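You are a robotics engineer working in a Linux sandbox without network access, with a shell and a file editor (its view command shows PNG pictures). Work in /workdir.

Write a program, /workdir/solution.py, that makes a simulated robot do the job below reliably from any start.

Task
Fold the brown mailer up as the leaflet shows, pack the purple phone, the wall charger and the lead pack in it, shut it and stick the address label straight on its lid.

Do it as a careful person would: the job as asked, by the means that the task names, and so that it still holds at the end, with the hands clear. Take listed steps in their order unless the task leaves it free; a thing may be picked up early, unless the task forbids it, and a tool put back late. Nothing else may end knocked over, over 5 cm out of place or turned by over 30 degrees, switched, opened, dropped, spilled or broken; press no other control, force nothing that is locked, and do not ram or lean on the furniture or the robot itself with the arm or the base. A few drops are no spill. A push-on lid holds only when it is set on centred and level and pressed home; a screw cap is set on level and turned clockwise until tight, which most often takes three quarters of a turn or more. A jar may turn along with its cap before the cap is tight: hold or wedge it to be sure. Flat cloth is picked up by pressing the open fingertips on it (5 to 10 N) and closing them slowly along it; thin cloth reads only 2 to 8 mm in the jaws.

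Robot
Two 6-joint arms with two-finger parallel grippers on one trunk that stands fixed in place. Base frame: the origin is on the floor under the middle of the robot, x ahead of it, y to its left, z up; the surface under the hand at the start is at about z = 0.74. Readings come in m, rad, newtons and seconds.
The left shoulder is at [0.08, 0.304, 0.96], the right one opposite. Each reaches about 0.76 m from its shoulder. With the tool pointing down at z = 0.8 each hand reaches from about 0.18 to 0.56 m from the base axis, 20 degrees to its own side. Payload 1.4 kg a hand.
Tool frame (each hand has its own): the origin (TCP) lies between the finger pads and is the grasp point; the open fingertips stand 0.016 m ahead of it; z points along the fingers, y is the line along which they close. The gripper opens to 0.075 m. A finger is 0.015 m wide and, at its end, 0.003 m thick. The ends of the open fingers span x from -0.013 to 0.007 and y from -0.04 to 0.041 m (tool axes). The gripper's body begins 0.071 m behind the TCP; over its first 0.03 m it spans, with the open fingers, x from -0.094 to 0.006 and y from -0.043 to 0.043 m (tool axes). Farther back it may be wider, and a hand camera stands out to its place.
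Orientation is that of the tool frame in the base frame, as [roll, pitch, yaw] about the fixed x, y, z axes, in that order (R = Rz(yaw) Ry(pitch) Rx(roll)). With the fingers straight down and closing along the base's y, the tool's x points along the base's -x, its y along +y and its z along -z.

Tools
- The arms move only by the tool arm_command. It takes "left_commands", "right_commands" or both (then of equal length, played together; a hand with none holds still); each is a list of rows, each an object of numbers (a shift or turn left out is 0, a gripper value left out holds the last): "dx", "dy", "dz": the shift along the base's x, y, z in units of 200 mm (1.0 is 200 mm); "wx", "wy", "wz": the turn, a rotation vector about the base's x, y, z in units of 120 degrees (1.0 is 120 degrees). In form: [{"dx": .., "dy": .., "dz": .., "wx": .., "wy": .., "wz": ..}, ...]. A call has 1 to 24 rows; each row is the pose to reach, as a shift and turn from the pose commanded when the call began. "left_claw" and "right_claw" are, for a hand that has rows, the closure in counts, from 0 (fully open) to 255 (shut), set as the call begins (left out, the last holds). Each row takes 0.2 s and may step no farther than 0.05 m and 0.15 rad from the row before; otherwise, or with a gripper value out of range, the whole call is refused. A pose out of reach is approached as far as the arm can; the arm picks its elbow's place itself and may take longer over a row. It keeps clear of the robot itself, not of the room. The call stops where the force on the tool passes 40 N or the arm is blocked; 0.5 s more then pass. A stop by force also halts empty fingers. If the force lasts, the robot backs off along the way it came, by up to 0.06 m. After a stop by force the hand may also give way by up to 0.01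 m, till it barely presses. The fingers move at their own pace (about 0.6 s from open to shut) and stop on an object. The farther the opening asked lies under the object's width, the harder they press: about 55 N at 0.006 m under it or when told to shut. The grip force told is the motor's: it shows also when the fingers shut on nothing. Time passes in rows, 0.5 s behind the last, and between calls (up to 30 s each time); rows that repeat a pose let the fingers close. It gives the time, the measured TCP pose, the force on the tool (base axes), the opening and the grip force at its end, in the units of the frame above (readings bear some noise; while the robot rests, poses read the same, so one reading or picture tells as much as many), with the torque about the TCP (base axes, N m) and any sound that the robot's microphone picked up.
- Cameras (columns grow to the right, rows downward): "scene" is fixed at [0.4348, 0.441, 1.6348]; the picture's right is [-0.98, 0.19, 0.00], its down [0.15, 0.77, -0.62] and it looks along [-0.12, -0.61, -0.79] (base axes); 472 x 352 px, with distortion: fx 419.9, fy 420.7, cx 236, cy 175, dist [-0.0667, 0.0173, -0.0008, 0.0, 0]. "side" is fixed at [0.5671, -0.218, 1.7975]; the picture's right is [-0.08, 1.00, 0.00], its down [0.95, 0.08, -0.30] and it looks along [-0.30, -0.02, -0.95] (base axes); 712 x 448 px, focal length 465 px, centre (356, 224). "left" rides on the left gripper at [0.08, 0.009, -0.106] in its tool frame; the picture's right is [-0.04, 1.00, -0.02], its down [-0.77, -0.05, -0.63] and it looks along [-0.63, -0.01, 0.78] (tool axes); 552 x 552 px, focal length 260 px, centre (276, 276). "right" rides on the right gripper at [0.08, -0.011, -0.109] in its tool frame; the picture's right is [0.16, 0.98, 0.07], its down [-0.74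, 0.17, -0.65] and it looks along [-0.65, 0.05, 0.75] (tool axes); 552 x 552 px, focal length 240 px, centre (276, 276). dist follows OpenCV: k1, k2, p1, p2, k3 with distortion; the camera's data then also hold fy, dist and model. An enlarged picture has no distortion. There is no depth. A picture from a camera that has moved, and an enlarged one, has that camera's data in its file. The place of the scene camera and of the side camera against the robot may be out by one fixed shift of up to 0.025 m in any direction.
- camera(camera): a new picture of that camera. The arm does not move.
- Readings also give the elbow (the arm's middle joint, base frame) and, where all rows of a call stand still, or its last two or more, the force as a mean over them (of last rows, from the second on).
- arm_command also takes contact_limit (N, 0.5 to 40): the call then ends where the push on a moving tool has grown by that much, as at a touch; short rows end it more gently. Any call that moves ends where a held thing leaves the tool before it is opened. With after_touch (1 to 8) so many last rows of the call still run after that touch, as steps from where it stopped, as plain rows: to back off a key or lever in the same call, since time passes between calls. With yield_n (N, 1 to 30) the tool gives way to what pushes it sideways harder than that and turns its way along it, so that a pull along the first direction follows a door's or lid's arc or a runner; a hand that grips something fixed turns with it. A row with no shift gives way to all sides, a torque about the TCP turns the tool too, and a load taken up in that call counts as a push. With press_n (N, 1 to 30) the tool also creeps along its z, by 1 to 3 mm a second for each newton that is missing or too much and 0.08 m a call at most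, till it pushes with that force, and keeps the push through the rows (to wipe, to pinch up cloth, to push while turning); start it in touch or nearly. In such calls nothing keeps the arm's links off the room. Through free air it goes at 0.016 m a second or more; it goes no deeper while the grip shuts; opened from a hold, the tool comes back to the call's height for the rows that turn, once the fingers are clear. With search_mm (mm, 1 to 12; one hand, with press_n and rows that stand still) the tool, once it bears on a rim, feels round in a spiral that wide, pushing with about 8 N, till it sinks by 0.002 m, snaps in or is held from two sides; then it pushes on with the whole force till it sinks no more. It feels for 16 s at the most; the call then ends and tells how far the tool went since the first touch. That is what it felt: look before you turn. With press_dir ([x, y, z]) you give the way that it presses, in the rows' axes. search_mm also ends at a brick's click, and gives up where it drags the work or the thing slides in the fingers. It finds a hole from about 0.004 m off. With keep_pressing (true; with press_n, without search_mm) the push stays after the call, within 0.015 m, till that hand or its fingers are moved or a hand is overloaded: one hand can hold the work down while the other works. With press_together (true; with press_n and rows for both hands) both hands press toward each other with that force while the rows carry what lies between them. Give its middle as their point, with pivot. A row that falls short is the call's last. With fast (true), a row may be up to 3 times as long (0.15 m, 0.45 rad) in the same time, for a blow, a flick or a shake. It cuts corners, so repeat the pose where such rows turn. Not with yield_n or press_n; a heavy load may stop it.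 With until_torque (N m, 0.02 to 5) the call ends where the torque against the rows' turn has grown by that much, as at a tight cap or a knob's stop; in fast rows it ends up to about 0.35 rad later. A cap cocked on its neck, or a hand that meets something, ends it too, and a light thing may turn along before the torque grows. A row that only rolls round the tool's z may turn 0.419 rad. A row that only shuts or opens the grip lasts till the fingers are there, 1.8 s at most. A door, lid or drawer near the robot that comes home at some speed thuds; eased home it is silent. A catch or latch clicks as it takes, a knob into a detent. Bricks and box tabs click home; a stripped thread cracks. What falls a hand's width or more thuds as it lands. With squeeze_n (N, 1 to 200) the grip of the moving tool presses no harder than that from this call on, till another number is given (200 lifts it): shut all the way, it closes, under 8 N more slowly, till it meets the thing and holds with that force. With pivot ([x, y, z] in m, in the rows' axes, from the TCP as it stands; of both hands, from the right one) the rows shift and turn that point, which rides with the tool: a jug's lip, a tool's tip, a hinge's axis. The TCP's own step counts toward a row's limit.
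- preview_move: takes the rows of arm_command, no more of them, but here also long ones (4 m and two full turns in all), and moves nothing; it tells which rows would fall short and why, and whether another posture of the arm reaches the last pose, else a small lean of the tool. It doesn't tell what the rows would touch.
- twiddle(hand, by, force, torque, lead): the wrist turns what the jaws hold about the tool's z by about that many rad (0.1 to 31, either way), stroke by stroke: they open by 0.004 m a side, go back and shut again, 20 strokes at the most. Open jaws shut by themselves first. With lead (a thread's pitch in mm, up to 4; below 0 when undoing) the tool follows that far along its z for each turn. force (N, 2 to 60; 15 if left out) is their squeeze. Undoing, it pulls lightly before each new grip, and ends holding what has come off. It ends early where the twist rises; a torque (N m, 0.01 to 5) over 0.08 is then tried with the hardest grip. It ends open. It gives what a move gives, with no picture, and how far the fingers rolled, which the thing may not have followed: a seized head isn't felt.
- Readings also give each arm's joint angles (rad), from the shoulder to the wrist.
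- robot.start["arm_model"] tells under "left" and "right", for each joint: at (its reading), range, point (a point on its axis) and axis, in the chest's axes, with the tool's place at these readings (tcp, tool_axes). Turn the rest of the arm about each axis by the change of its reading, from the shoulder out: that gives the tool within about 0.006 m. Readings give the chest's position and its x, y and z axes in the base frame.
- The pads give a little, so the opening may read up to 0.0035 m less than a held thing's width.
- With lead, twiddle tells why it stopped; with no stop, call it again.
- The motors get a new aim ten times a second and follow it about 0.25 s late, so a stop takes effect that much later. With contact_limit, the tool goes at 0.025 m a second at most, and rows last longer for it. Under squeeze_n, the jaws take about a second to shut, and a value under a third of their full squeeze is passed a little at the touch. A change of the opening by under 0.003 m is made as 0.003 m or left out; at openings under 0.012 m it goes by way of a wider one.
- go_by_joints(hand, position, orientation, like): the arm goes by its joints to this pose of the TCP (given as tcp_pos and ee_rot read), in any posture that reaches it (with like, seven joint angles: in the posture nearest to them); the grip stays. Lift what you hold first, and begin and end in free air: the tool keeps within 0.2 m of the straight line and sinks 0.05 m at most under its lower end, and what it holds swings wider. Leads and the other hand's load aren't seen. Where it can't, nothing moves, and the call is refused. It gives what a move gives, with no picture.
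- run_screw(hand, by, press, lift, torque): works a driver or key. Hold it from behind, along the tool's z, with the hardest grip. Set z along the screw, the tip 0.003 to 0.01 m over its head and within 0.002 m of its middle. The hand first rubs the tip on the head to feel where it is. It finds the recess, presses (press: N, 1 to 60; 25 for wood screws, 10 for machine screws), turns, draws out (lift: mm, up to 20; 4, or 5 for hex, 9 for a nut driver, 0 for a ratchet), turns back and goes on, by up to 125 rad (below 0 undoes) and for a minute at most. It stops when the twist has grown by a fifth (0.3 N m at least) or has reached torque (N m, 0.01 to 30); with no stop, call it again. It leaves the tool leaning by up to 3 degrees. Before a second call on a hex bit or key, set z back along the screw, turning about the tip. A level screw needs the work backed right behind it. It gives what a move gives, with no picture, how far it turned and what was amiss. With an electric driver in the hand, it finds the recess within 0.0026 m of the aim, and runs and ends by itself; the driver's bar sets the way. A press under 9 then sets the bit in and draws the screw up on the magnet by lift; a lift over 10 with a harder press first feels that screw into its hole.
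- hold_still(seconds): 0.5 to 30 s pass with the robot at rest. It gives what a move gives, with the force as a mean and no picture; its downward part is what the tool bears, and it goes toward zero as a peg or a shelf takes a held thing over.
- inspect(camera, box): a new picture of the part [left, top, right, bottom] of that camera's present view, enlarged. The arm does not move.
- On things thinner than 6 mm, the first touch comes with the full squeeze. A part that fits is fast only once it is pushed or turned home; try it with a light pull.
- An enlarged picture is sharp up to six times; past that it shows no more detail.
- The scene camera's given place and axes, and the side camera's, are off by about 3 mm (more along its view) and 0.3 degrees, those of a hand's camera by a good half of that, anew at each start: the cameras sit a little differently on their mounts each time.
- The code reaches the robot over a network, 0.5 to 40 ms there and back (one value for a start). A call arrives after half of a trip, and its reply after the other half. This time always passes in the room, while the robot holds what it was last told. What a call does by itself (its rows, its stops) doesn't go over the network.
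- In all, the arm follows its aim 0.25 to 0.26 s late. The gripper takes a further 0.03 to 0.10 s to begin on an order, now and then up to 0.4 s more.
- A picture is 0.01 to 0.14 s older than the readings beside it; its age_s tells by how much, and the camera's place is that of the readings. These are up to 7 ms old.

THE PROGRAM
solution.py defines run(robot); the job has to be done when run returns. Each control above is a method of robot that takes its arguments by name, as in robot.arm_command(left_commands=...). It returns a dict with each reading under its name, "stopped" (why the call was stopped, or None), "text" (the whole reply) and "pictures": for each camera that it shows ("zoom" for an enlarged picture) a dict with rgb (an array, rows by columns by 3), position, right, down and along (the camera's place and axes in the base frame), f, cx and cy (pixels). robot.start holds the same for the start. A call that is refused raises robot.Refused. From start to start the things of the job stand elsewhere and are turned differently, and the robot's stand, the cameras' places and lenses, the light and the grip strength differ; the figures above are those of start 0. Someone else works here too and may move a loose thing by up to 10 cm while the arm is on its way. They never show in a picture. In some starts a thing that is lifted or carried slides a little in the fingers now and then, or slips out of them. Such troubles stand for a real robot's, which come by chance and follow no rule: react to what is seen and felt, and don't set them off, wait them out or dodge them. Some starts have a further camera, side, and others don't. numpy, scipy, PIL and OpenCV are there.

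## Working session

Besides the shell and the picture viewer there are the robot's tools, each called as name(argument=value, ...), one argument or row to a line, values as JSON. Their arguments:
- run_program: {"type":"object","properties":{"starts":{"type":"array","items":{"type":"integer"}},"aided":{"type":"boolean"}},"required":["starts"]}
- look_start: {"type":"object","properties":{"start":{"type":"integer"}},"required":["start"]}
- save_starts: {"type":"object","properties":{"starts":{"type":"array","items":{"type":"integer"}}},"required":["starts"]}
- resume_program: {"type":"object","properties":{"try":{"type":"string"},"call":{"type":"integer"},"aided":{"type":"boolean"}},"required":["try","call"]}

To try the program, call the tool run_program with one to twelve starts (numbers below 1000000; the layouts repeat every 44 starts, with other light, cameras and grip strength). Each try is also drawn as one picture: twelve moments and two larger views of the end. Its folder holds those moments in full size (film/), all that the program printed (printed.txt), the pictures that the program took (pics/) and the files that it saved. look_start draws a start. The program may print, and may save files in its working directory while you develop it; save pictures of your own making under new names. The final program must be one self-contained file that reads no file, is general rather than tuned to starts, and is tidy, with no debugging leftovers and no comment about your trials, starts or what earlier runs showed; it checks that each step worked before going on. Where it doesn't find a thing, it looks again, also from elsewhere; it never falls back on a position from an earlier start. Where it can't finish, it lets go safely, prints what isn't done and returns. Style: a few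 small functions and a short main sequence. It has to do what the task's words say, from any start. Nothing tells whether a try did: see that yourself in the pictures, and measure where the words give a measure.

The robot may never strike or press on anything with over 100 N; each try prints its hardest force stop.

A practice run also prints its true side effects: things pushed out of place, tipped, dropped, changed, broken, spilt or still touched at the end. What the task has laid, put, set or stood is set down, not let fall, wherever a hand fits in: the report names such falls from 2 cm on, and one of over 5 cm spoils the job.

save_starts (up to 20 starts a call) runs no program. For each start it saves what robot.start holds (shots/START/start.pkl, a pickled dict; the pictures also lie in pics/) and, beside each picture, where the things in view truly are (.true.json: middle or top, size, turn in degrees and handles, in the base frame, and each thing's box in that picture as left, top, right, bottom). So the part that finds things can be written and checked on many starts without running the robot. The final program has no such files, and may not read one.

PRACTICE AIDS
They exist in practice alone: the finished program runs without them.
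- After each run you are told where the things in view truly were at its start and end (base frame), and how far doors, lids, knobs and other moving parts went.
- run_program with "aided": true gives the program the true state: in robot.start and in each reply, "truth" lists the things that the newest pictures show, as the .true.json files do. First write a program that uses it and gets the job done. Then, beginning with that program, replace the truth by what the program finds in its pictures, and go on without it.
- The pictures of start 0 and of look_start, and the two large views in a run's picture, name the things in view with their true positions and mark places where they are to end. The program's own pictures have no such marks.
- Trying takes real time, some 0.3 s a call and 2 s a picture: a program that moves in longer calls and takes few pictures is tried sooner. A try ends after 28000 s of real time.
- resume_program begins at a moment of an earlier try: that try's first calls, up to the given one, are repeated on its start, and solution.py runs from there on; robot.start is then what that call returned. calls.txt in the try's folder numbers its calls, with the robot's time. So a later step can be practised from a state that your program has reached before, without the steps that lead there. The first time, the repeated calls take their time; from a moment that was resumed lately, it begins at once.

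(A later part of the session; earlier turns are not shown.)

```bash
cd /workdir && cat dev/core.py dev/mailer.py
```

```text
import re

import numpy as np
import cv2
from scipy.ndimage import map_coordinates
from scipy.spatial import cKDTree
from scipy.spatial.transform import Rotation

# ---------------------------------------------------------------- geometry (mm, rad)

X_AXIS, Y_AXIS, UP = np.eye(3)
inv = np.linalg.inv
norm = np.linalg.norm
rad = np.radians


def unit(v):
    return np.asarray(v, float) / norm(v)


def rot(v):
    return cv2.Rodrigues(np.asarray(v, float))[0]


def rotvec(R):
    return Rotation.from_matrix(R).as_rotvec()


def frame(R=None, p=(0, 0, 0)):
    M = np.eye(4)
    M[:3, 3] = p
    if R is not None:
        M[:3, :3] = R
    return M


def shift(x=0.0, y=0.0, z=0.0):
    return frame(None, (x, y, z))


def turn(axis, degrees, about=(0, 0, 0)):
    R = rot(unit(axis) * rad(degrees))
    return frame(R, np.asarray(about) - R @ about)


def apply(M, points):
    return np.asarray(points, float) @ M[:3, :3].T + M[:3, 3]


def between(A, B, t):
    R = rot(rotvec(B[:3, :3] @ A[:3, :3].T) * t) @ A[:3, :3]
    return frame(R, A[:3, 3] + t * (B[:3, 3] - A[:3, 3]))


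def offset(A, B):
    """Shift and rotation vector that lead from pose A to pose B."""
    return np.r_[B[:3, 3] - A[:3, 3], rotvec(B[:3, :3] @ A[:3, :3].T)]


# ---------------------------------------------------------------- arms

JOINTS = [0, 1, 3, 4, 5, 6]
TIP = shift(z=16)
STIFFNESS = np.array([80, 80, 80, 10, 10, 10.0])
FRICTION = np.array([7, 4, 6, 9, 10, 10]) * 1e-3
FRICTION_PER_NM = np.array([0, 1.85, 2, 10, 8, 0]) * 1e-3
DROOP = np.array([0, -3, -3, 0, 0, 0]) * 1e-3
FLEX = np.array([0, 1, 1, 5, 1, 0]) * 1e-3
BACKLASH = np.array([4, 1.2, 0.5, 0.9, 1.1, 1.2]) * 1e-3
LINK_MASS = (1.4, 1.0, 0.45, 0.4, 0.7)
PACE = np.array([1.6, 1.6, 1.2, 1, 1, 0.8])
# The hand as balls: x, y, z, radius.
FINGER = np.array([(x, r - 2, -h, r) for h, r, xs in ((3, 4, [0]), (20, 6, [0, -20]), (40, 8, [0, -20, -38]),
                                                      (66, 11, [-3, -28, -55, -82])) for x in xs])
PALM = np.array([(x, y, -89, 13) for x in (-84, -56, -28, -2) for y in (-35, 0, 35)]
                + [(-44, 0, z, 31) for z in (-120, -150, -182)] + [(10, 0, -122, 9), (45, 0, -122, 9), (84, 0, -126, 20)])


class Arm:
    """One arm. Poses are those of the point between the fingertips, in the base frame."""

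    def __init__(self, start, name):
        model = start["arm_model"][name]
        chest = np.array(start["chest position"])
        self.name = name
        self.side = 1 if name == "right" else -1
        self.zero = np.array(model["at"])[JOINTS]
        self.low, self.high = np.array(model["range"])[JOINTS].T
        self.points = (np.array(model["point"])[JOINTS] + chest) * 1e3
        self.axes = np.array([unit(model["axis"][j]) for j in JOINTS])
        axes = Rotation.from_matrix(np.array(model["tool_axes"]).T).as_matrix()
        self.tool = frame(axes, (np.array(model["tcp"]) + chest) * 1e3) @ TIP
        self.offsets = np.zeros(6)
        self.mount = np.eye(4)
        self.trim = np.eye(4)
        self.q = self.zero
        self.read(start)
        self.sent = self.tcp
        self.aim = self.wanted = self.q
        self.way = np.zeros(6)
        self.push = np.zeros(3)

    def chain(self, q):
        """Tip pose by the motors' angles, with each joint's axis and a point on it."""
        R, p, axes, points = np.eye(3), np.zeros(3), [], []
        for axis, point, angle in zip(self.axes, self.points, q - self.zero):
            axes.append(R @ axis)
            points.append(R @ point + p)
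            R = R @ rot(axis * angle)
            p = points[-1] - R @ point
        return frame(R, p) @ self.tool, np.array(axes), np.array(points)

    def jacobian(self, q):
        M, axes, points = self.chain(q)
        return M, np.vstack([np.cross(axes, M[:3, 3] - points).T, axes.T])

    def weight(self, q):
        """Torque of the arm's own weight on each joint."""
        M, axes, p = self.chain(q)
        centres = np.array([*(p[1:4] + p[2:5]) / 2, p[5], apply(M, (-44, 0, -116))])
        mass = np.array(LINK_MASS)[:, None]
        levers = [(mass * (centres - p[j]))[max(j - 1, 0):].sum(0) for j in range(6)]
        return (np.cross(levers, -9.81e-3 * UP) * axes).sum(1)

    def inverse(self, pose):
        """Joint angles for a tip pose, with the elbow up, and by how many mm it is out of reach."""
        wrist = apply(pose, (-44, 0, -182.3)) - (60, -300.1 * self.side, 960)
        heading = np.arctan2(wrist[1], wrist[0])
        axes = rot(-heading * UP) @ pose[:3, :3]
        pitch, swivel = np.arctan2(axes[0, 2], axes[2, 2]) % (2 * np.pi), -np.arcsin(axes[1, 2])
        roll = (rot(pitch * Y_AXIS) @ rot(swivel * X_AXIS)).T @ axes[:, 0]
        out, up = norm(wrist[:2]) - 20 - 74 * np.sin(pitch), wrist[2] - 74 * np.cos(pitch)
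        span = min(np.hypot(out, up), 510)
        elbow = np.arccos((span ** 2 - 264 ** 2 - 252.3 ** 2) / (2 * 264 * 252.3))
        shoulder = np.arctan2(out, up) - np.arctan2(252.3 * np.sin(elbow), 264 + 252.3 * np.cos(elbow))
        elbow += 0.2404
        q = (self.side * heading, shoulder, elbow, pitch - shoulder - elbow,
             np.pi / 2 + self.side * swivel, self.side * np.arctan2(roll[1], roll[0]))
        return np.array(q), np.hypot(out, up) - 510

    def bend(self, q, way):
        """What the links' angles have over the motors'."""
        return self.offsets + FLEX * self.weight(q) - BACKLASH * way

    def forward(self, q, way):
        return self.trim @ self.mount @ self.chain(q + self.bend(q, way))[0]

    def solve(self, goal):
        """Motor angles for a true pose, and about how many mm there are to spare."""
        q, miss = self.inverse(inv(self.trim @ self.mount) @ goal)
        q = q - self.bend(q, 0)
        return q, min(-miss, 200 * np.minimum(q - self.low, self.high - q).min())

    def balls(self, q, gap):
        """Centres and radii of balls that fill the hand and the forearm."""
        M, _, p = self.chain(q + self.offsets)
        finger = FINGER + (0, gap / 2, 0, 0)
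        parts = np.vstack([finger, finger * (1, -1, 1, 1), PALM])
        centres = np.vstack([apply(M, parts[:, :3]), p[4], np.linspace(p[3], p[2], 6)])
        return apply(self.trim @ self.mount, centres), np.r_[parts[:, 3], 42, 42, [32] * 5]

    def read(self, reply):
        R = Rotation.from_euler("xyz", reply[self.name + "_ee_rot"]).as_matrix()
        self.tcp = frame(R, np.array(reply[self.name + "_tcp_pos"]) * 1e3)
        self.q = self.inverse(self.tcp @ TIP)[0]
        self.gap = reply[self.name + "_finger_gap"] * 1e3

    @property
    def slack(self):
        return np.clip((self.aim - self.q) / 0.008, -1, 1)

    @property
    def pose(self):
        return self.forward(self.q, self.slack)

    @property
    def goal(self):
        return self.forward(self.wanted, 0)

    @property
    def force(self):
        """What the fingertips press with (N), by how far the joints fall short."""
        J = self.jacobian(self.q)[1][:3].T * 1e-3
        scale = 1 / (STIFFNESS * (FRICTION + FRICTION_PER_NM * np.abs(self.weight(self.q))))
        return self.push + np.linalg.lstsq(J * scale[:, None], STIFFNESS * (self.wanted - self.q) * scale)[0]

    def command(self, q, push):
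        """TCP pose to send so that the soft, sticky joints come to q and press with push (N)."""
        M, J = self.jacobian(q)
        torque = J[:3].T @ push * 1e-3
        self.way = np.clip(self.way + (q - self.wanted) / 0.002 + (torque - J[:3].T @ self.push * 1e-3) / 0.2, -1, 1)
        band = FRICTION + FRICTION_PER_NM * np.abs(self.weight(q) - torque) + BACKLASH
        aim = q + 0.9 * band * self.way + DROOP + torque / STIFFNESS
        self.wanted, self.push = q, push
        self.aim = np.clip(aim, self.low + 0.005, self.high - 0.005)
        return self.chain(self.aim)[0] @ inv(TIP)


def row(start, pose):
    return dict(zip(("dx", "dy", "dz", "wx", "wy", "wz"),
                    map(float, offset(start, pose) / np.repeat([200, rad(120)], 3))))


class Rig:
    """Both arms, moved along joint paths."""

    def __init__(self, robot):
        self.robot = robot
        self.left, self.right = self.arms = [Arm(robot.start, name) for name in ("left", "right")]
        self.reply = robot.start

    def take(self, reply):
        self.reply = reply
        for arm in self.arms:
            arm.read(reply)

    def restate(self, arm):
        """Sends the commanded pose outright, as rows only count from the last one."""
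        angles = Rotation.from_matrix(arm.sent[:3, :3]).as_euler("xyz")
        self.take(self.robot.go_by_joints(hand=arm.name, position=list(arm.sent[:3, 3] / 1e3), orientation=list(angles),
                                          like=list(np.insert(arm.aim, 2, 0))))

    def play(self, paths, settle=1, **options):
        """paths: for each arm a list of (joint angles, push)."""
        count = max(map(len, paths.values())) + settle
        for arm in paths:
            if not arm.push.any():
                arm.way = np.clip(arm.way + (arm.wanted - arm.q) / 0.002, -1, 1)
        first, stops = 0, 0
        while first < count:
            rows = range(first, min(first + 24, count))
            for arm, path in paths.items():
                poses = [arm.command(*path[min(i, len(path) - 1)]) for i in rows]
                options[arm.name + "_commands"] = [row(arm.sent, pose) for pose in poses]
                arm.sent = poses[-1]
            self.take(self.robot.arm_command(fast=True, **options))
            first = rows.stop
            if "now the measured one" in self.reply["text"]:
                for arm in self.arms:
                    arm.sent = arm.tcp
                    paths.setdefault(arm, [(arm.wanted, arm.push)])
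            stop = self.reply["stopped"]
            if stop:
                print("STOP", stop[:90])
                stops += 1
                if stops > 2:
                    raise RuntimeError(stop)
                first = rows.start + int(re.search(r"row (\d+)", stop).group(1)) - 1
            if "out of reach" in self.reply["text"]:
                raise RuntimeError([l for l in self.reply["text"].split("\n") if "out of reach" in l])

    def move(self, routes, speed=80.0, settle=1, **options):
        """Straight lines through poses, or (pose, push) pairs; the arms keep in step."""
        paths = {arm: [(arm.wanted, arm.push)] for arm in routes}
        last = {arm: (arm.goal, arm.push) for arm in routes}
        for i in range(max(map(len, routes.values()))):
            stops = {arm: route[min(i, len(route) - 1)] for arm, route in routes.items()}
            stops = {arm: s if isinstance(s, tuple) else (s, np.zeros(3)) for arm, s in stops.items()}
            gaps = [offset(last[arm][0], stops[arm][0]) for arm in routes]
            forces = [norm(last[arm][1] - stops[arm][1]) / 3 for arm in routes]
            steps = int(np.ceil(max(1, *forces, *(max(norm(g[:3]) / (0.2 * speed), norm(g[3:]) / 0.15) for g in gaps))))
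            for arm, (pose, push) in stops.items():
                for t in np.arange(1, steps + 1) / steps:
                    q = posture(arm, between(last[arm][0], pose, t))
                    paths[arm].append((q, last[arm][1] * (1 - t) + np.asarray(push) * t))
            last = {arm: (pose, np.asarray(push, float)) for arm, (pose, push) in stops.items()}
        self.play({arm: path[1:] for arm, path in paths.items()}, settle, **options)

    def room(self, arm, gap):
        """A function that tells by how many mm a posture stays clear of everything."""
        things = cKDTree(self.obstacles())
        other = self.arms[arm is self.left]
        others, widths = other.balls(other.q, other.gap)

        def clearance(q):
            if (q < arm.low).any() or (q > arm.high).any():
                return -100
            centres, radii = arm.balls(q, gap)
            beam = np.hypot(np.maximum(centres[:, 0] - 145, 0), np.maximum(np.abs(centres[:, 2] - 820) - 30, 0)) - 20
            arms = (norm(centres[:, None] - others, axis=2) - widths).min(1) - 15
            return (np.min([things.query(centres)[0], centres[:, 2] - self.table, beam, arms], 0) - radii).min()
        return clearance

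    def swing(self, arm, goal, gap=None):
        """Through free air, by the joints and round whatever is in the way."""
        clearance = self.room(arm, max(arm.gap, gap or 0))
        start, end = arm.wanted, posture(arm, goal)
        ends = np.array([clearance(start), clearance(end)]) - 2

        def shortfall(path):
            needed = np.minimum((ends + 40 * norm((path[:, None] - (start, end)) * PACE, axis=2)).min(1), 30)
            return max(need - clearance(q) for q, need in zip(path, needed))

        random, best = np.random.default_rng(0), (np.inf, None)
        for spread in np.linspace(0, 1, 120):
            bows = spread * (random.normal(0, 0.8, (2, 6)) / PACE + (0, -0.5, -0.3, 0, 0, 0))
            lack = shortfall(curve(start, end, bows, 0.07))
            if lack < best[0]:
                best = (lack, bows)
            if lack <= 0:
                break
        if best[0] > 0 or min(ends) < 0:
            tight(arm, best[0], ends)
        options = {} if gap is None else {arm.name + "_claw": claw(gap)}
        self.play({arm: [(q, np.zeros(3)) for q in curve(start, end, best[1], 0.17)]}, 2, **options)

    def grip(self, arm, gap, **options):
        options[arm.name + "_claw"] = int(round(255 * (1 - gap / 75)))
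        self.play({arm: [(arm.wanted, arm.push)]}, 2, **options)


def claw(gap):
    return int(round(255 * (1 - min(gap, 75) / 75)))


def curve(start, end, bows, step):
    """Joint angles along a smooth path that bows away from the straight one."""
    knots = np.linspace(start, end, 4) + np.vstack([np.zeros(6), bows, np.zeros(6)])
    count = 4 + int(norm(np.diff(knots, axis=0) * PACE, axis=1).sum() / step)
    t = (1 - np.cos(np.pi * np.arange(1, count + 1) / count)) / 2
    return np.array([(1 - t) ** 3, 3 * t * (1 - t) ** 2, 3 * t * t * (1 - t), t ** 3]).T @ knots


def tight(arm, lack, ends):
    print("TIGHT", arm.name, round(lack), ends.round())


def unreachable(arm, q, miss):
    raise RuntimeError(f"{arm.name} misses by {miss:.0f} at {np.degrees(q).round()}")


def posture(arm, goal):
    q, spare = arm.solve(goal)
    if spare < 0:
        unreachable(arm, q, -spare)
    return q


def hand(point, camera, lean=0.0, toward=0.0):
    """Fingers down at point, camera side at the azimuth camera, wrist leaning toward an azimuth."""
    axis = (-np.sin(rad(toward)), np.cos(rad(toward)), 0)
    return shift(*point) @ turn(axis, lean) @ turn(UP, camera) @ turn(X_AXIS, 180)
from core import *

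# ---------------------------------------------------------------- the mailer
# Flat-blank coordinates: x to the right, y toward the lid, z up from the table.
# The right half is described; the left one is its mirror image.

MID = 0.8
HINGES = {"front": ("base", -X_AXIS, (0, -56)), "back": ("base", X_AXIS, (0, 56)),
          "lid": ("back", X_AXIS, (0, 118)), "tuck": ("lid", X_AXIS, (0, 227.7)),
          "front ear": ("front", -Y_AXIS, (88.4, 0)), "back ear": ("back", -Y_AXIS, (88.4, 0)),
          "wing": ("lid", -Y_AXIS, (82.4, 0)), "outer": ("base", -Y_AXIS, (90.7, 0)),
          "top": ("outer", -Y_AXIS, (152.8, 0)), "inner": ("top", -Y_AXIS, (157.5, 0))}


def fold(panel, *degrees):
    """Where a panel's flat coordinates go, given the hinge angles from the base out to it."""
    if panel == "base":
        return np.eye(4)
    parent, axis, point = HINGES[panel]
    return fold(parent, *degrees[:-1]) @ turn(axis, degrees[-1], (*point, MID))


def mirror(pose, side):
    return np.diag([side, 1, 1, 1]) @ pose @ np.diag([1, side, 1, 1])


def pinch(x, y, toward, camera):
    """A hand that lies in the blank's plane, with the card between its fingers."""
    return hand((x, y, MID), toward + camera, 90, toward)


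EAR = [(88.4, 58), (136, 58), (140, 62), (140, 100.3), (115, 114.5), (88.4, 116)]
OUTLINES = {"base": [(-90.7, -56), (90.7, -56), (90.7, 56), (-90.7, 56)],
            "front": [(-88.4, -117.6), (88.4, -117.6), (88.4, -56), (-88.4, -56)],
            "back": [(-88.4, 56), (88.4, 56), (88.4, 118), (-88.4, 118)],
            "lid": [(-82.4, 118), (82.4, 118), (82.4, 227.7), (-82.4, 227.7)],
            "tuck": [(-78.3, 227.7), (78.3, 227.7), (78.3, 262), (58, 284), (-58, 284), (-78.3, 262)],
            "front ear": [(x, -y) for x, y in EAR[::-1]], "back ear": EAR,
            "wing": [(82.4, 120.4), (98.5, 124.2), (108.7, 131.2), (119.6, 142.3), (136, 165.8), (136, 203.4), (82.4, 222.4)],
            "outer": [(90.7, -56.8), (152.8, -56.8), (152.8, 56.8), (90.7, 56.8)],
            "top": [(152.8, -54), (157.5, -54), (157.5, 54), (152.8, 54)],
            "inner": [(157.5, -53.5), (217.4, -50.5), (217.4, 50.5), (157.5, 53.5)]}


def lineage(panel):
    return [] if panel == "base" else lineage(HINGES[panel][0]) + [panel]


def fill(outline, step=8.0):
    """Points spread over a convex outline."""
    corners = np.array(outline, np.float32)
    axes = [np.linspace(a, b, int((b - a) / step) + 2) for a, b in zip(corners.min(0), corners.max(0))]
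    grid = np.stack(np.meshgrid(*axes), -1).reshape(-1, 2)
    return np.array([(x, y, MID) for x, y in np.vstack([grid, corners]) if cv2.pointPolygonTest(corners, (float(x), float(y)), True) > -1])
```

```bash
cd /workdir && cat dev/steps.py
```

```text
from lab import *
from mailer import *
def down(n):return (0,0,-n)
FILLS={p:fill(o) for p,o in OUTLINES.items()}
TN={'front':'front wall','back':'back wall','lid':'lid','tuck':'tuck flap','wing':'%s lid wing','outer':'%s outer wall','top':'%s wall top','inner':'%s inner wall','front ear':'%s front ear','back ear':'%s back ear'}
def cloud(rig,S):
    B=seen(rig,S)
    return np.vstack([apply(B@np.diag([s,1,1,1])@fold(p,*[LAST.get('brown mailer '+TN[c].replace('%s',n),0) for c in lineage(p)]),P) for p,P in FILLS.items() for s,n in((1,'right'),(-1,'left'))])
def believe(**k):
    for n,a in SHORT.items():
        v=k.get(a,k.get(a[1:]) if a[0] in'lr' else None)
        if v is not None:LAST['brown mailer '+n]=v
def go(rig,goals,**o):
    for a,g in goals.items():rig.swing(a,g,75*(1-o[a.name+'_claw']/255) if a.name+'_claw' in o else None)
def rest(a,z=960):return hand((300,-330*a.side,z),180)
def drag(rig,S,x=385,y=15,yaw=-90):
    L,R=rig.arms;B=box(rig.reply);C=shift(x,y,B[2,3])@turn(UP,yaw);H=lambda a,z:hand((125*a.side,0,z),-90+45*a.side,0,0)
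    go(rig,{a:B@H(a,40) for a in(L,R)},left_claw=250,right_claw=250)
    rig.move({a:[B@H(a,6),(B@H(a,0),down(7))] for a in(L,R)},speed=40,settle=2);S('down',L,R)
    rig.move({a:[(between(B,C,t)@H(a,0),down(7)) for t in(.25,.5,.75,1)] for a in(L,R)},speed=40,settle=3);S('dragged',L,R)
    e={a:offset(a.pose,a.goal)[:2] for a in(L,R)}
    rig.move({a:[(shift(*e[a])@a.goal,down(7))] for a in(L,R)},speed=40,settle=3);S('dragged',L,R)
    rig.move({a:[a.pose,shift(z=40)@a.pose] for a in(L,R)});S('up')
def front(rig,S):
    L,R=rig.arms;B=box(rig.reply)
    G=lambda z,a=0:B@turn(-X_AXIS,a,(0,-50,0))@hand((50,-48-37.5,z+3),0,40,0)
    go(rig,{R:G(40),L:rest(L)},right_claw=0);rig.robot.camera(camera='right')
    rig.move({R:[G(10,-4)]});rig.move({R:[G(2,-4),(G(0,-4),down(16))]},speed=20)
    for t in np.arange(-3.6,3,.7):
        rig.move({R:[(G(-1,t),down(16))]},right_claw=claw(72));rig.grip(R,64);print(f"t{t:.1f} {rig.reply['right_grasp_force']}",end=' ')
        if rig.reply['right_grasp_force']>=4 or S.dry:break
    rig.move({R:[(G(-1,t+3),down(16))]},speed=25,settle=0)
    rig.move({R:[(G(-1,a),down(16)) for a in(9,20,30,43)]},speed=40,settle=6,right_claw=claw(60));S('roll',R)
    rig.grip(R,75)
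    rig.move({R:[(G(-1,a),down(8)) for a in(30,15,0)]});S('rest',R)
    rig.move({R:[(G(-1,0)@shift(y=-0),down(14))]},right_claw=claw(56),settle=3);S('second',R)
    rig.move({R:[(G(-1,a),down(14)) for a in(15,30,43)]},speed=60,settle=4);S('roll',R)
    rig.grip(R,75)
    rig.move({R:[(G(-1,a),down(8)) for a in(30,15,0)]});S('rest',R)
    P=lambda v,z,f:(B@hand((50,v,z),0,40,0),down(f))
    for w in(33,43,58,90):
        g=27/np.tan(rad(w));rig.move({R:[P(-56-62*np.cos(rad(w))+g/2,62*np.sin(rad(w))-31,7)]},right_claw=claw(g),speed=150);S('sc',R)
    S('closed',R);B=box(rig.reply);S.need('front wall',60)
def peek(rig,S,tag,B,*pts):
    if S.dry:return
    o={}
    for p in pts:o.update(things(zoom(rig.robot,'side' if 'side' in rig.robot.start['pictures'] else 'scene',apply(B,p),14)))
    print(tag,' '.join(f"{SHORT[n[13:]]}={t['now']:.3g}" for n,t in sorted(o.items()) if 'now' in t and abs(t['now']-LAST.get(n,0))>1.5 and not LAST.update({n:t['now']})))
def place(B,x,y,yaw):return shift(x,y,B[2,3])@turn(UP,yaw)
def seen(rig,S):
    B=getattr(rig,'B',box(rig.reply)) if S.dry else box(rig.reply)
    return shift(z=util.truth(startno())['brown mailer']['centre'][2]*1e3-.8-B[2,3])@B
def over(rig,S):
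    L,R=rig.arms;B=place(box(rig.reply),390,0,-104)
    W=lambda a:B@fold('front',a)@pinch(50,-101,-50,90)
    rig.move({R:[(W(a),down(7)) for a in(105,125,145)]});S('over',R)
    D=frame(W(145)[:3,:3],W(163)[:3,3])@shift(y=0)
    rig.move({R:[(shift(z=-3)@D,down(9))]},right_claw=claw(7),settle=2);S('press',R)
    rig.move({R:[(R.goal,R.force*UP)]},settle=16);S('press',R)
    rig.move({R:[(W(145),down(6))]});rig.grip(R,0);S('back',R)
    rig.move({R:[(W(a),down(4)) for a in(125,110)]+[W(92)]});rig.grip(R,20);S('rest',R)
HOLD=lambda a=90:fold('front',a)@pinch(50,-92,-50,90)
def back(rig,S):
    L,R=rig.arms;B=box(rig.reply)
    rig.move({R:[B@HOLD()]});rig.grip(R,0);B=place(B,390,-10,-82)
    T=lambda r:B@turn((-83,163,0),r,(219,40,0))
    E=lambda r,w,e,t:T(r)@mirror(fold('back ear',w,e)@pinch(122,99,t,-90)@shift(z=10),-1)
    rig.move({R:[T(4)@HOLD(),T(13)@HOLD()]});S('rolled',R)
    go(rig,{L:E(13,0,20,-8)@shift(z=-60)},left_claw=claw(60))
    rig.move({L:[E(13,0,20,-8)]});rig.grip(L,0);S('pinched',L)
    P=((10,30,25,5),(5,60,18,22),(0,90,0,30))
    rig.move({R:[T(p[0])@HOLD() for p in P],L:[(E(*p),down(4)) for p in P]},speed=70);S('lift',L)
    rig.grip(R,30);rig.move({R:[R.goal@shift(z=-50),B@shift(150,-30,80)@HOLD()]},speed=150)
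    B=place(B,400,-10,-75)
    rig.move({L:[(E(0,w,e,30),down(8)) for w,e in((110,-5),(135,-18),(156,-32))]},settle=18);S('over',L)
def back2(rig,S):
    L,R=rig.arms;B=place(box(rig.reply),385,-10,-95)
    E=lambda r,w,e,t:B@mirror(fold('back ear',w,e)@pinch(122,99,t,-90)@shift(z=10),-1)
    rig.move({L:[(E(0,135,-20,30),down(7)),(E(0,110,-15,30),down(4)),E(0,86,-12,30)]});S('up',L);rig.B=B
GRIP=lambda side,a=88:mirror(fold('front',a)@pinch(60 if side>0 else 56,-100,-41,90),side)
def hold(rig,S,side):
    A=rig.arms[side>0];B=seen(rig,S);H=B@GRIP(side,86)
    go(rig,{A:H@shift(z=-60)},**{A.name+'_claw':claw(40)});rig.move({A:[H]});rig.grip(A,0);rig.move({A:[(H,down(12))]});S('hold',A)
def ear(rig,S,side,which,held=False):
    A=rig.arms[side>0];B=seen(rig,S);c=A.name+'_claw'
    if which=='back':H=[B@mirror(fold('back ear',85,e)@pinch(122,99,t,-90)@shift(z=10),side) for e,t in((0,30),(30,30),(60,32),(90,36),(112,41),(129,45))]
    else:H=[B@mirror(fold('front ear',86,e)@pinch(118,-94,-t,-90),side) for e,t in((10,65),(45,90),(75,115),(90,118),(115,118),(140,112))]
    if not held:
        go(rig,{A:H[0]@shift(z=-55)},**{c:claw(40)});rig.move({A:H[:1]});rig.grip(A,0);S('pinch',A)
    rig.move({A:H[1:]},settle=18);S('ear',A)
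    rig.move({A:[H[4],H[3]]});rig.grip(A,25);rig.move({A:[A.goal@shift(z=-50),shift(z=30)@A.goal@shift(z=-50)]});S('off')
def rollpose(B,side):
    def H(p,lean,gap=0,back=37):return B@mirror(shift(*p)@turn(Y_AXIS,lean)@hand((0,0,0),-90,back,-90)@shift(y=-gap/2),side)
    return H,lambda o,t,z=-1.5:apply(fold('inner',o,t,t),(197,-5,z))
def roll(rig,S,side):
    A=rig.arms[side>0];O=rig.arms[side<0];B=seen(rig,S);c=A.name+'_claw';G=O.goal;H,Q=rollpose(B,side)
    rig.move({O:[B@turn(Y_AXIS,-6*side,(-(219 if side<0 else 92)*side,0,0))@inv(B)@G],A:[shift(y=-60*side,z=20)@A.goal]});go(rig,{A:H((250,-5,80),55)},**{c:252})
    rig.move({A:[H((240,-5,25),55),H((195,-5,14),55)]});S('under',A)
    rig.move({O:[(B@fold('front',-5)@inv(B)@G,down(12))]});S('down',A,O);B=seen(rig,S);H,Q=rollpose(B,side)
    rig.move({A:[H(Q(o,t,-5),l) for o,t,l in((28,9,52),(50,7,35))]});S('up',A)
    rig.move({A:[H(Q(68,6,-2),28,66),H(Q(88,8,-2),25,66)]},speed=120,**{c:claw(66)});S('up',A)
    rig.move({O:[(B@fold('front',4)@inv(B)@G,down(12))],A:[H(Q(90,14,-2),22,66),(H(Q(90,28,-1),15,66),down(1)),(H(Q(90,38,0),8,66),down(2))]});S('over',A)
def erect(rig,S):
    L,R=rig.arms;rig.B=shift(y=70)@seen(rig,S)
    rig.move({L:[(L.goal,down(1.5)),(shift(y=70)@L.goal,down(1.5))],R:[(R.goal,down(1)),(shift(y=70)@R.goal,down(1))]},speed=40,settle=2);S('moved',L,R);B=seen(rig,S)
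    E=lambda w,e,t=34:B@fold('back ear',w,e)@pinch(122,97,t,-90)@shift(z=8)
    rig.grip(R,25);rig.move({R:[R.goal@shift(z=-60),B@shift(130,-10,60)@inv(B)@R.goal]},speed=150,settle=0);peek(rig,S,'',B,(0,56,55))
    go(rig,{R:E(76,0)@shift(z=-50)},right_claw=claw(45));rig.move({R:[E(76,0)]});rig.grip(R,0);S('at',L,R);peek(rig,S,'',B,(0,56,55))
    rig.move({R:[(frame(E(95,0)[:3,:3],E(90,0)[:3,3]),down(5))]},speed=30,settle=3);S('erect',L,R);peek(rig,S,'',B,(0,56,55))
def finish(rig,S,side):
    A=rig.arms[side>0];O=rig.arms[side<0];B=seen(rig,S);c=A.name+'_claw';H,Q=rollpose(B,side)
    for u,v,z,g,l,f,b in((72,0,46,50,0,2,37),(78,6,38,32,-3,3,40),(83,12,32,20,-5,4,43),(86,16,26,13,-5,6,45),(87,16,18,11,-5,9,45),(88,16,10,10,-3,14,45)):
        rig.move({A:[(H((u,v,z),l,0,b),down(f))]},settle=3,speed=30,**{c:claw(g)});S('shut',A)
    rig.robot.camera(camera=A.name)
    rig.move({A:[A.pose]});rig.grip(A,30);S('open',A)
    rig.move({A:[H((88,0,85),0)]});peek(rig,S,'',B,(0,56,55),(0,-56,55),(88*side,0,60));S.need(A.name+' wall top',70)
def left(rig,S):hold(rig,S,1);ear(rig,S,-1,'back',True);ear(rig,S,-1,'front')
def rolll(rig,S):roll(rig,S,-1)
def finl(rig,S):finish(rig,S,-1)
def home(rig,S,side=-1):
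    A=rig.arms[side>0];B=seen(rig,S);c=A.name+'_claw';H,Q=rollpose(B,side)
    rig.move({A:[H((88.4,0,75),0)]});rig.move({A:[H((88.4,0,72),0)]},settle=3,**{c:252})
    for f in(8,18):rig.move({A:[(H((88.4,0,65),0),down(f))]},speed=20,settle=2);S('home',A)
    rig.move({A:[H((88.4,0,75),0)]});S('off');peek(rig,S,'',B,(0,56,55),(0,-56,55))
def right(rig,S):
    L,R=rig.arms;B=seen(rig,S);H,Q=rollpose(B,-1)
    rig.move({L:[H((88,0,80),0),H((115,0,95),20)]},settle=0);hold(rig,S,-1);B=seen(rig,S)
    rig.move({R:[R.goal@shift(z=-50)]},settle=0);sweep(rig,S,1,1);sweep(rig,S,1,-1)
def sweep(rig,S,side,end):
    A=rig.arms[side>0];B=seen(rig,S);c=A.name+'_claw'
    def P(e,k,lean,to,r=42,z=28):
        return B@mirror(hand((88.4+r*np.cos(rad(e))+k*np.sin(rad(e)),end*(58-r*np.sin(rad(e))+k*np.cos(rad(e))),z),-158,lean,to),side)
    W=((0,22,35,-25),(30,11,35,-35),(60,6,35,-50),(85,5,33,-60),(110,4,30,-70),(130,3,32,-78),(152,2,33,-85)) if end>0 else [(e,k,20,0) for e,k in((0,20),(30,8),(60,6),(85,5),(110,4),(130,4),(154,3))]
    go(rig,{A:P(*W[0],80,45)},**{c:252});rig.move({A:[P(*w) for w in W]},settle=2);S('ear',A)
    for _ in range(2):rig.move({A:[(A.goal,A.force*[1,1,0])]},settle=10);S('ear',A)
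    rig.move({A:[P(*w) for w in W[-2:2:-1]]+[P(*W[2]),P(*W[2],50,85)]});S('off');peek(rig,S,'',B,(60,56*end,55))
def rollr(rig,S):
    O,A=rig.arms;B=seen(rig,S);c=A.name+'_claw';G=O.goal;H,Q=rollpose(B,1)
    rig.move({O:[B@turn(Y_AXIS,-7,(-92,0,0))@inv(B)@G],A:[shift(x=-40,y=-100)@A.goal]});go(rig,{A:H((250,-5,80),55)},**{c:252})
    rig.move({A:[H((240,-5,25),55),H((195,-5,14),55)]});S('under',A)
    rig.move({O:[(G,down(10))]});S('down',A,O);B=seen(rig,S);H,Q=rollpose(B,1)
    rig.move({A:[H(Q(o,t,-5),l) for o,t,l in((28,9,52),(50,7,35))]});S('up',A)
    rig.move({A:[H(Q(68,6,-2),28,66),H(Q(88,8,-2),25,66)]},speed=120,**{c:claw(66)});S('up',A)
    rig.move({A:[H(Q(90,14,-2),22,66),(H(Q(90,28,-1),15,66),down(1)),(H(Q(90,38,0),8,66),down(2)),(H(Q(90,52,0),0,66),down(2))]});S('over',A);S.need('right outer wall',75)
def finr(rig,S):finish(rig,S,1)
def lidback(rig,S):
    L,R=rig.arms;B=seen(rig,S);P=lambda l:B@hand(apply(fold('lid',86,l),(55,215,6)),-140,35,-60)
    go(rig,{R:P(30)});rig.move({R:[P(l) for l in(0,-20,-38)]},settle=8);S('lid',R);rig.move({R:[P(10)]});peek(rig,S,'',B,(0,60,55),(0,80,150))
def tuck(rig,S):
    L,R=rig.arms;B=seen(rig,S);P=lambda l,k,t:B@fold('tuck',87,l,k)@pinch(52,258,t,-90)
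    rig.move({R:[shift(y=-70,z=60)@R.goal]},settle=0);go(rig,{R:P(-17,0,20)@shift(z=-50)},right_claw=claw(60));rig.move({R:[P(-17,0,20)]});rig.grip(R,0);S('pinch',R)
    rig.move({R:[P(-20,40,18),P(-22,80,12),P(-24,118,2)]},settle=18);S('tuck',R,L)
def tuck2(rig,S):
    L,R=rig.arms;B=seen(rig,S);P=lambda l,k,t:B@fold('tuck',87,l,k)@pinch(52,258,t,-90);believe(F=87,B=87,L=-17,T=66,o=90,t=90,i=90,fe=90,be=90)
    rig.move({R:[P(-20,90,8),P(-18,68,10)]});rig.grip(R,40);rig.move({R:[R.goal@shift(z=-70)]});rig.grip(L,30);rig.move({L:[L.pose,L.goal@shift(z=-70)]});go(rig,{L:rest(L),R:rest(R)});peek(rig,S,'',B,(0,80,150))
def pack(rig,S):
    L,R=rig.arms;B=seen(rig,S);z=1.6;T=util.truth(startno());T['wall charger'].update(centre=[.331,.231,.75],yaw=-91)
    for n,h in(('purple phone',15),('lead pack',16),('wall charger',16)):
        t=T[n];c=np.array(t['centre'])*1e3;c[2]=B[2,3]+4.5;yaw=t['yaw']+90*(h==15)
        l,G=next((l,hand(c,k,l,k)) for l in(0,10,20,30,38) for k in(yaw,yaw+180) if min(L.solve(shift(z=d)@hand(c,k,l,k))[1] for d in(0,30))>3)
        go(rig,{L:shift(z=30)@G},left_claw=0);rig.move({L:[G]});rig.grip(L,0,squeeze_n=9);rig.play({L:[(L.wanted,L.push)]},6);S('grip',L);rig.move({L:[shift(z=30)@G,shift(-60,0,130)@G]});S('lift',L)
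        P=B@hand((0,6,z+4.5),180,l,180);go(rig,{L:shift(z=90-z)@P});rig.move({L:[shift(z=6)@P,(P,down(2))]});S('put',L);rig.grip(L,L.gap+12);rig.move({L:[shift(z=100-z)@P,shift(y=120,z=110-z)@P]});z+=h
    rig.grip(L,20,squeeze_n=200)
def sync(rig,S):
    if S.dry:return
    a=rig.left;rig.restate(rig.right);a.sent=shift(z=-8)@a.sent;z=a.tcp[2,3];rig.restate(a);print(a.tcp[2,3]-z)
    for d in(20,-20):rig.move({a:[shift(z=d)@a.goal]});print(np.degrees(a.q-a.wanted),offset(a.pose,a.goal)[:3])
def crease(rig,S):
    L,R=rig.arms;believe(F=87,B=87,L=-20,T=62,o=90,t=90,i=90,fe=90,be=90);B=seen(rig,S)
    P=lambda a,l,w,t=22:B@mirror(fold('wing',88,l,w)@pinch(118,184,t,-90),a.side)
    Q=lambda l,k,t=45:B@fold('tuck',88,l,k)@pinch(45,262,t,-90)
    go(rig,{a:P(a,-29,22)@shift(z=-50) for a in(L,R)},left_claw=claw(55),right_claw=claw(55))
    rig.move({a:[P(a,-29,22)] for a in(L,R)});rig.play({a:[(a.wanted,a.push)] for a in(L,R)},2,left_claw=255,right_claw=255);S('pinch',L,R)
    B=place(B,385,0,-90);rig.move({a:[P(a,-20,22)] for a in(L,R)});S('moved',L,R);rig.B=B
    rig.move({a:[P(a,-20,w) for w in(45,65,89)] for a in(L,R)},settle=12);S('twist',L,R)
    rig.move({a:[P(a,-18,w) for w in(70,50)] for a in(L,R)})
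    rig.play({a:[(a.wanted,a.push)] for a in(L,R)},2,left_claw=claw(30),right_claw=claw(30))
    rig.move({a:[a.goal@shift(z=-40)] for a in(L,R)});S('off');peek(rig,S,'',B,(0,60,130));S.dry and believe(w=50)
def FORK(l,u,n,b,t,g):return fold('lid',88,l)@shift(u,192,n)@turn(Y_AXIS,b)@pinch(0,0,t,-90)@turn(UP,0)@shift(y=g/2*np.sign(-pinch(0,0,t,-90)[2,1]))
def wings(rig,S):
    L,R=rig.arms;believe(F=87,B=87,L=-17,T=66,o=90,t=90,i=90,fe=90,be=90,w=47);B=seen(rig,S)
    P=lambda a,*w:B@mirror(FORK(*w),a.side)
    rig.move({a:[P(a,-17,165,60,-55,22,56),P(a,-17,145,22,-76,22,56)] for a in(L,R)},left_claw=claw(56),right_claw=claw(56));S('at',L,R)
    for g,f,W in((56,1.3,((-17,120,22,-76,22),(-15,100,30,-76,22),(-14,80,36,-70,22))),(56,1.6,((-14,77,36,-35,22),(-12,74,35,-8,22))),(34,1.6,((-12,65,31,-6,22),)),(26,1,((-12,57,24,-5,22),)),(17,0,((-12,52,18,-5,22),))):
        rig.move({a:[(P(a,*w,g),B[:3,0]*-a.side*f) for w in W] for a in(L,R)},speed=40,settle=2 if f else 15,left_claw=claw(g),right_claw=claw(g));S('wing',L,R)
    rig.move({a:[P(a,-12,70,36,-10,22,56),P(a,-12,120,36,-15,22,56)] for a in(L,R)},speed=40,left_claw=claw(56),right_claw=claw(56));S('off');peek(rig,S,'',B,(0,60,130));S.need('left lid wing',80);S.dry and believe(w=90)
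def flap(rig,S):
    L,R=rig.arms;believe(F=87,B=87,L=-17,T=51,o=90,t=90,i=90,fe=90,be=90,w=87);B=seen(rig,S)
    Q=lambda l,k,t=50:B@fold('tuck',89,l,k)@pinch(35,262,t,-90)
    go(rig,{R:Q(-17,51)@shift(z=-50),L:B@hand((-150,85,75),180,50,172)},right_claw=claw(50));rig.move({R:[Q(-17,51)]});rig.grip(R,0);S('pinch',R)
    rig.move({R:[(Q(-30,105),down(3))]},settle=10);S('twist',R)
    rig.move({R:[(Q(l,k),down(3)) for l,k in((-15,80),(5,58),(25,50))]},settle=10);S('carry',R)
    rig.move({R:[Q(10,55)]});rig.grip(R,30);rig.move({R:[R.goal@shift(z=-45)]});S('off');believe(L=10,T=55)
def TFORK(l,T,g=42,e=30,t=55,out=0):
    n=e*np.sin(rad(T));b=np.degrees(np.arccos((n+1)/g))
    return fold('lid',89,l)@shift(0,229+e*np.cos(rad(T))+out,n)@turn(X_AXIS,-b)@pinch(0,0,90-t,-90)@shift(y=g/2*np.sign(-pinch(0,0,90,-90)[2,1]))
def shut(rig,S):
    L,R=rig.arms;B=seen(rig,S);V=B[:3,1];l0=9
    K=lambda v,z=45,u=-5:B@hand((u,v,z),180,50,172)
    go(rig,{R:B@TFORK(l0+4,64)@shift(z=-35),L:K(85,75,-130)},right_claw=claw(42),left_claw=252);rig.move({R:[B@TFORK(l0+4,64),(B@TFORK(25,70),down(1.5)),(B@TFORK(42,80),down(1.5))]},speed=40);S('at',L,R)
    B=seen(rig,S);rig.move({L:[K(80),K(63)]})
    for l,t,f in((48,100,1),(54,116,1.5),(69,114,1.5)):rig.move({L:[(K(61),-V*f)],R:[(B@TFORK(l,t),V*f)]},speed=30,settle=2);S('tuck',L,R)
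    S.dry or zoom(rig.robot,'scene',apply(B,(0,0,60)),130);rig.robot.camera(camera='right');rig.move({L:[K(63)],R:[B@TFORK(72,100,out=14)]},speed=30);S('out',R)
    for l,f in((85,1),(90,7)):rig.move({R:[(B@TFORK(l,100,out=16),down(f))]},speed=30,settle=3);S('press',R)
    rig.move({L:[K(80),K(85,75,-90)],R:[shift(z=20)@R.goal,shift(z=70)@R.goal]});S('off');S.dry and believe(L=90,T=90);go(rig,{L:rest(L),R:rest(R)});peek(rig,S,'',B,(0,-30,70),(0,30,70))
    if not S.dry:zoom(rig.robot,'scene',apply(B,(0,0,40)),130);rig.take(rig.robot.hold_still(seconds=20));peek(rig,S,'',B,(0,-30,70),(0,30,70))
def press(rig,S):
    L,R=rig.arms;believe(F=87,B=87,L=80,T=98,o=90,t=90,i=90,fe=90,be=90,w=88);B=seen(rig,S)
    D=lambda z:B@hand((0,-40,z),-120,15,-25)
    go(rig,{R:D(110)},right_claw=252)
    for f in(3,10):rig.move({R:[D(85),(D(63),down(f))]},speed=40,settle=3);S('press',R);rig.move({R:[D(100)]});S('off')
    go(rig,{R:rest(R)});peek(rig,S,'',B,(0,0,64),(0,-54,64))
    if not S.dry:zoom(rig.robot,'scene',apply(B,(0,0,40)),130);rig.take(rig.robot.hold_still(seconds=30));peek(rig,S,'',B,(0,0,64),(0,-54,64));zoom(rig.robot,'scene',(488,-350,817),80);zoom(rig.robot,'side',(488,-350,817),80)
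def lab_(rig,S,X,cam='scene'):
    if S.dry:return
    t=things(zoom(rig.robot,cam,X,75)).get('address label');print('   label',t and [np.array(t['centre'])*1e3,t['yaw'],t.get('tilt')],rig.right.gap)
def label(rig,S,el=35):
    L,R=rig.arms;believe(F=87,B=87,L=90,T=90,o=90,t=90,i=90,fe=90,be=90,w=88);B=seen(rig,S);t=util.truth(startno())['address label']
    F=shift(*np.array(t['centre'])*1e3)@turn(UP,t['yaw']);H=lambda v,z,e=el,u=0:hand((u,v,z),0,90-e,-90);X=apply(B,(30,0,70))
    go(rig,{R:F@H(-75,15)},right_claw=claw(28))
    rig.move({R:[F@H(-55,2),F@H(-30,2)]},speed=40,settle=2);rig.grip(R,0)
    rig.move({R:[F@H(-30,50),F@H(-50,90)]},speed=40,settle=2)
    go(rig,{R:B@H(-15,140,32,30)});rig.move({R:[B@H(-15,105,32,30)]},speed=40);lab_(rig,S,X,'side')
    rig.move({R:[B@H(-24,90,30,30),B@H(-29,76,30,30)]},speed=40);lab_(rig,S,X,'side');rig.robot.camera(camera='right')
    D=lambda u,v,z=63:B@hand((u,v,z),200,35,165)
    go(rig,{L:D(10,25,100)},left_claw=252);rig.move({L:[D(30,25,72),(D(30,25),down(5))]},speed=40,settle=4);S('hold',L)
    rig.grip(R,12);rig.move({R:[B@H(-60,80,30,30)]},speed=30);lab_(rig,S,X,'side');rig.robot.camera(camera='right');S('out',R)
    rig.move({R:[B@H(-60,110,40,120)]})
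    rig.move({L:[(D(30,-38),down(5))]},speed=40);S('wiped',L);rig.move({L:[D(30,-38,100)]});go(rig,{L:rest(L),R:rest(R)});lab_(rig,S,X,'side');lab_(rig,S,X)
```

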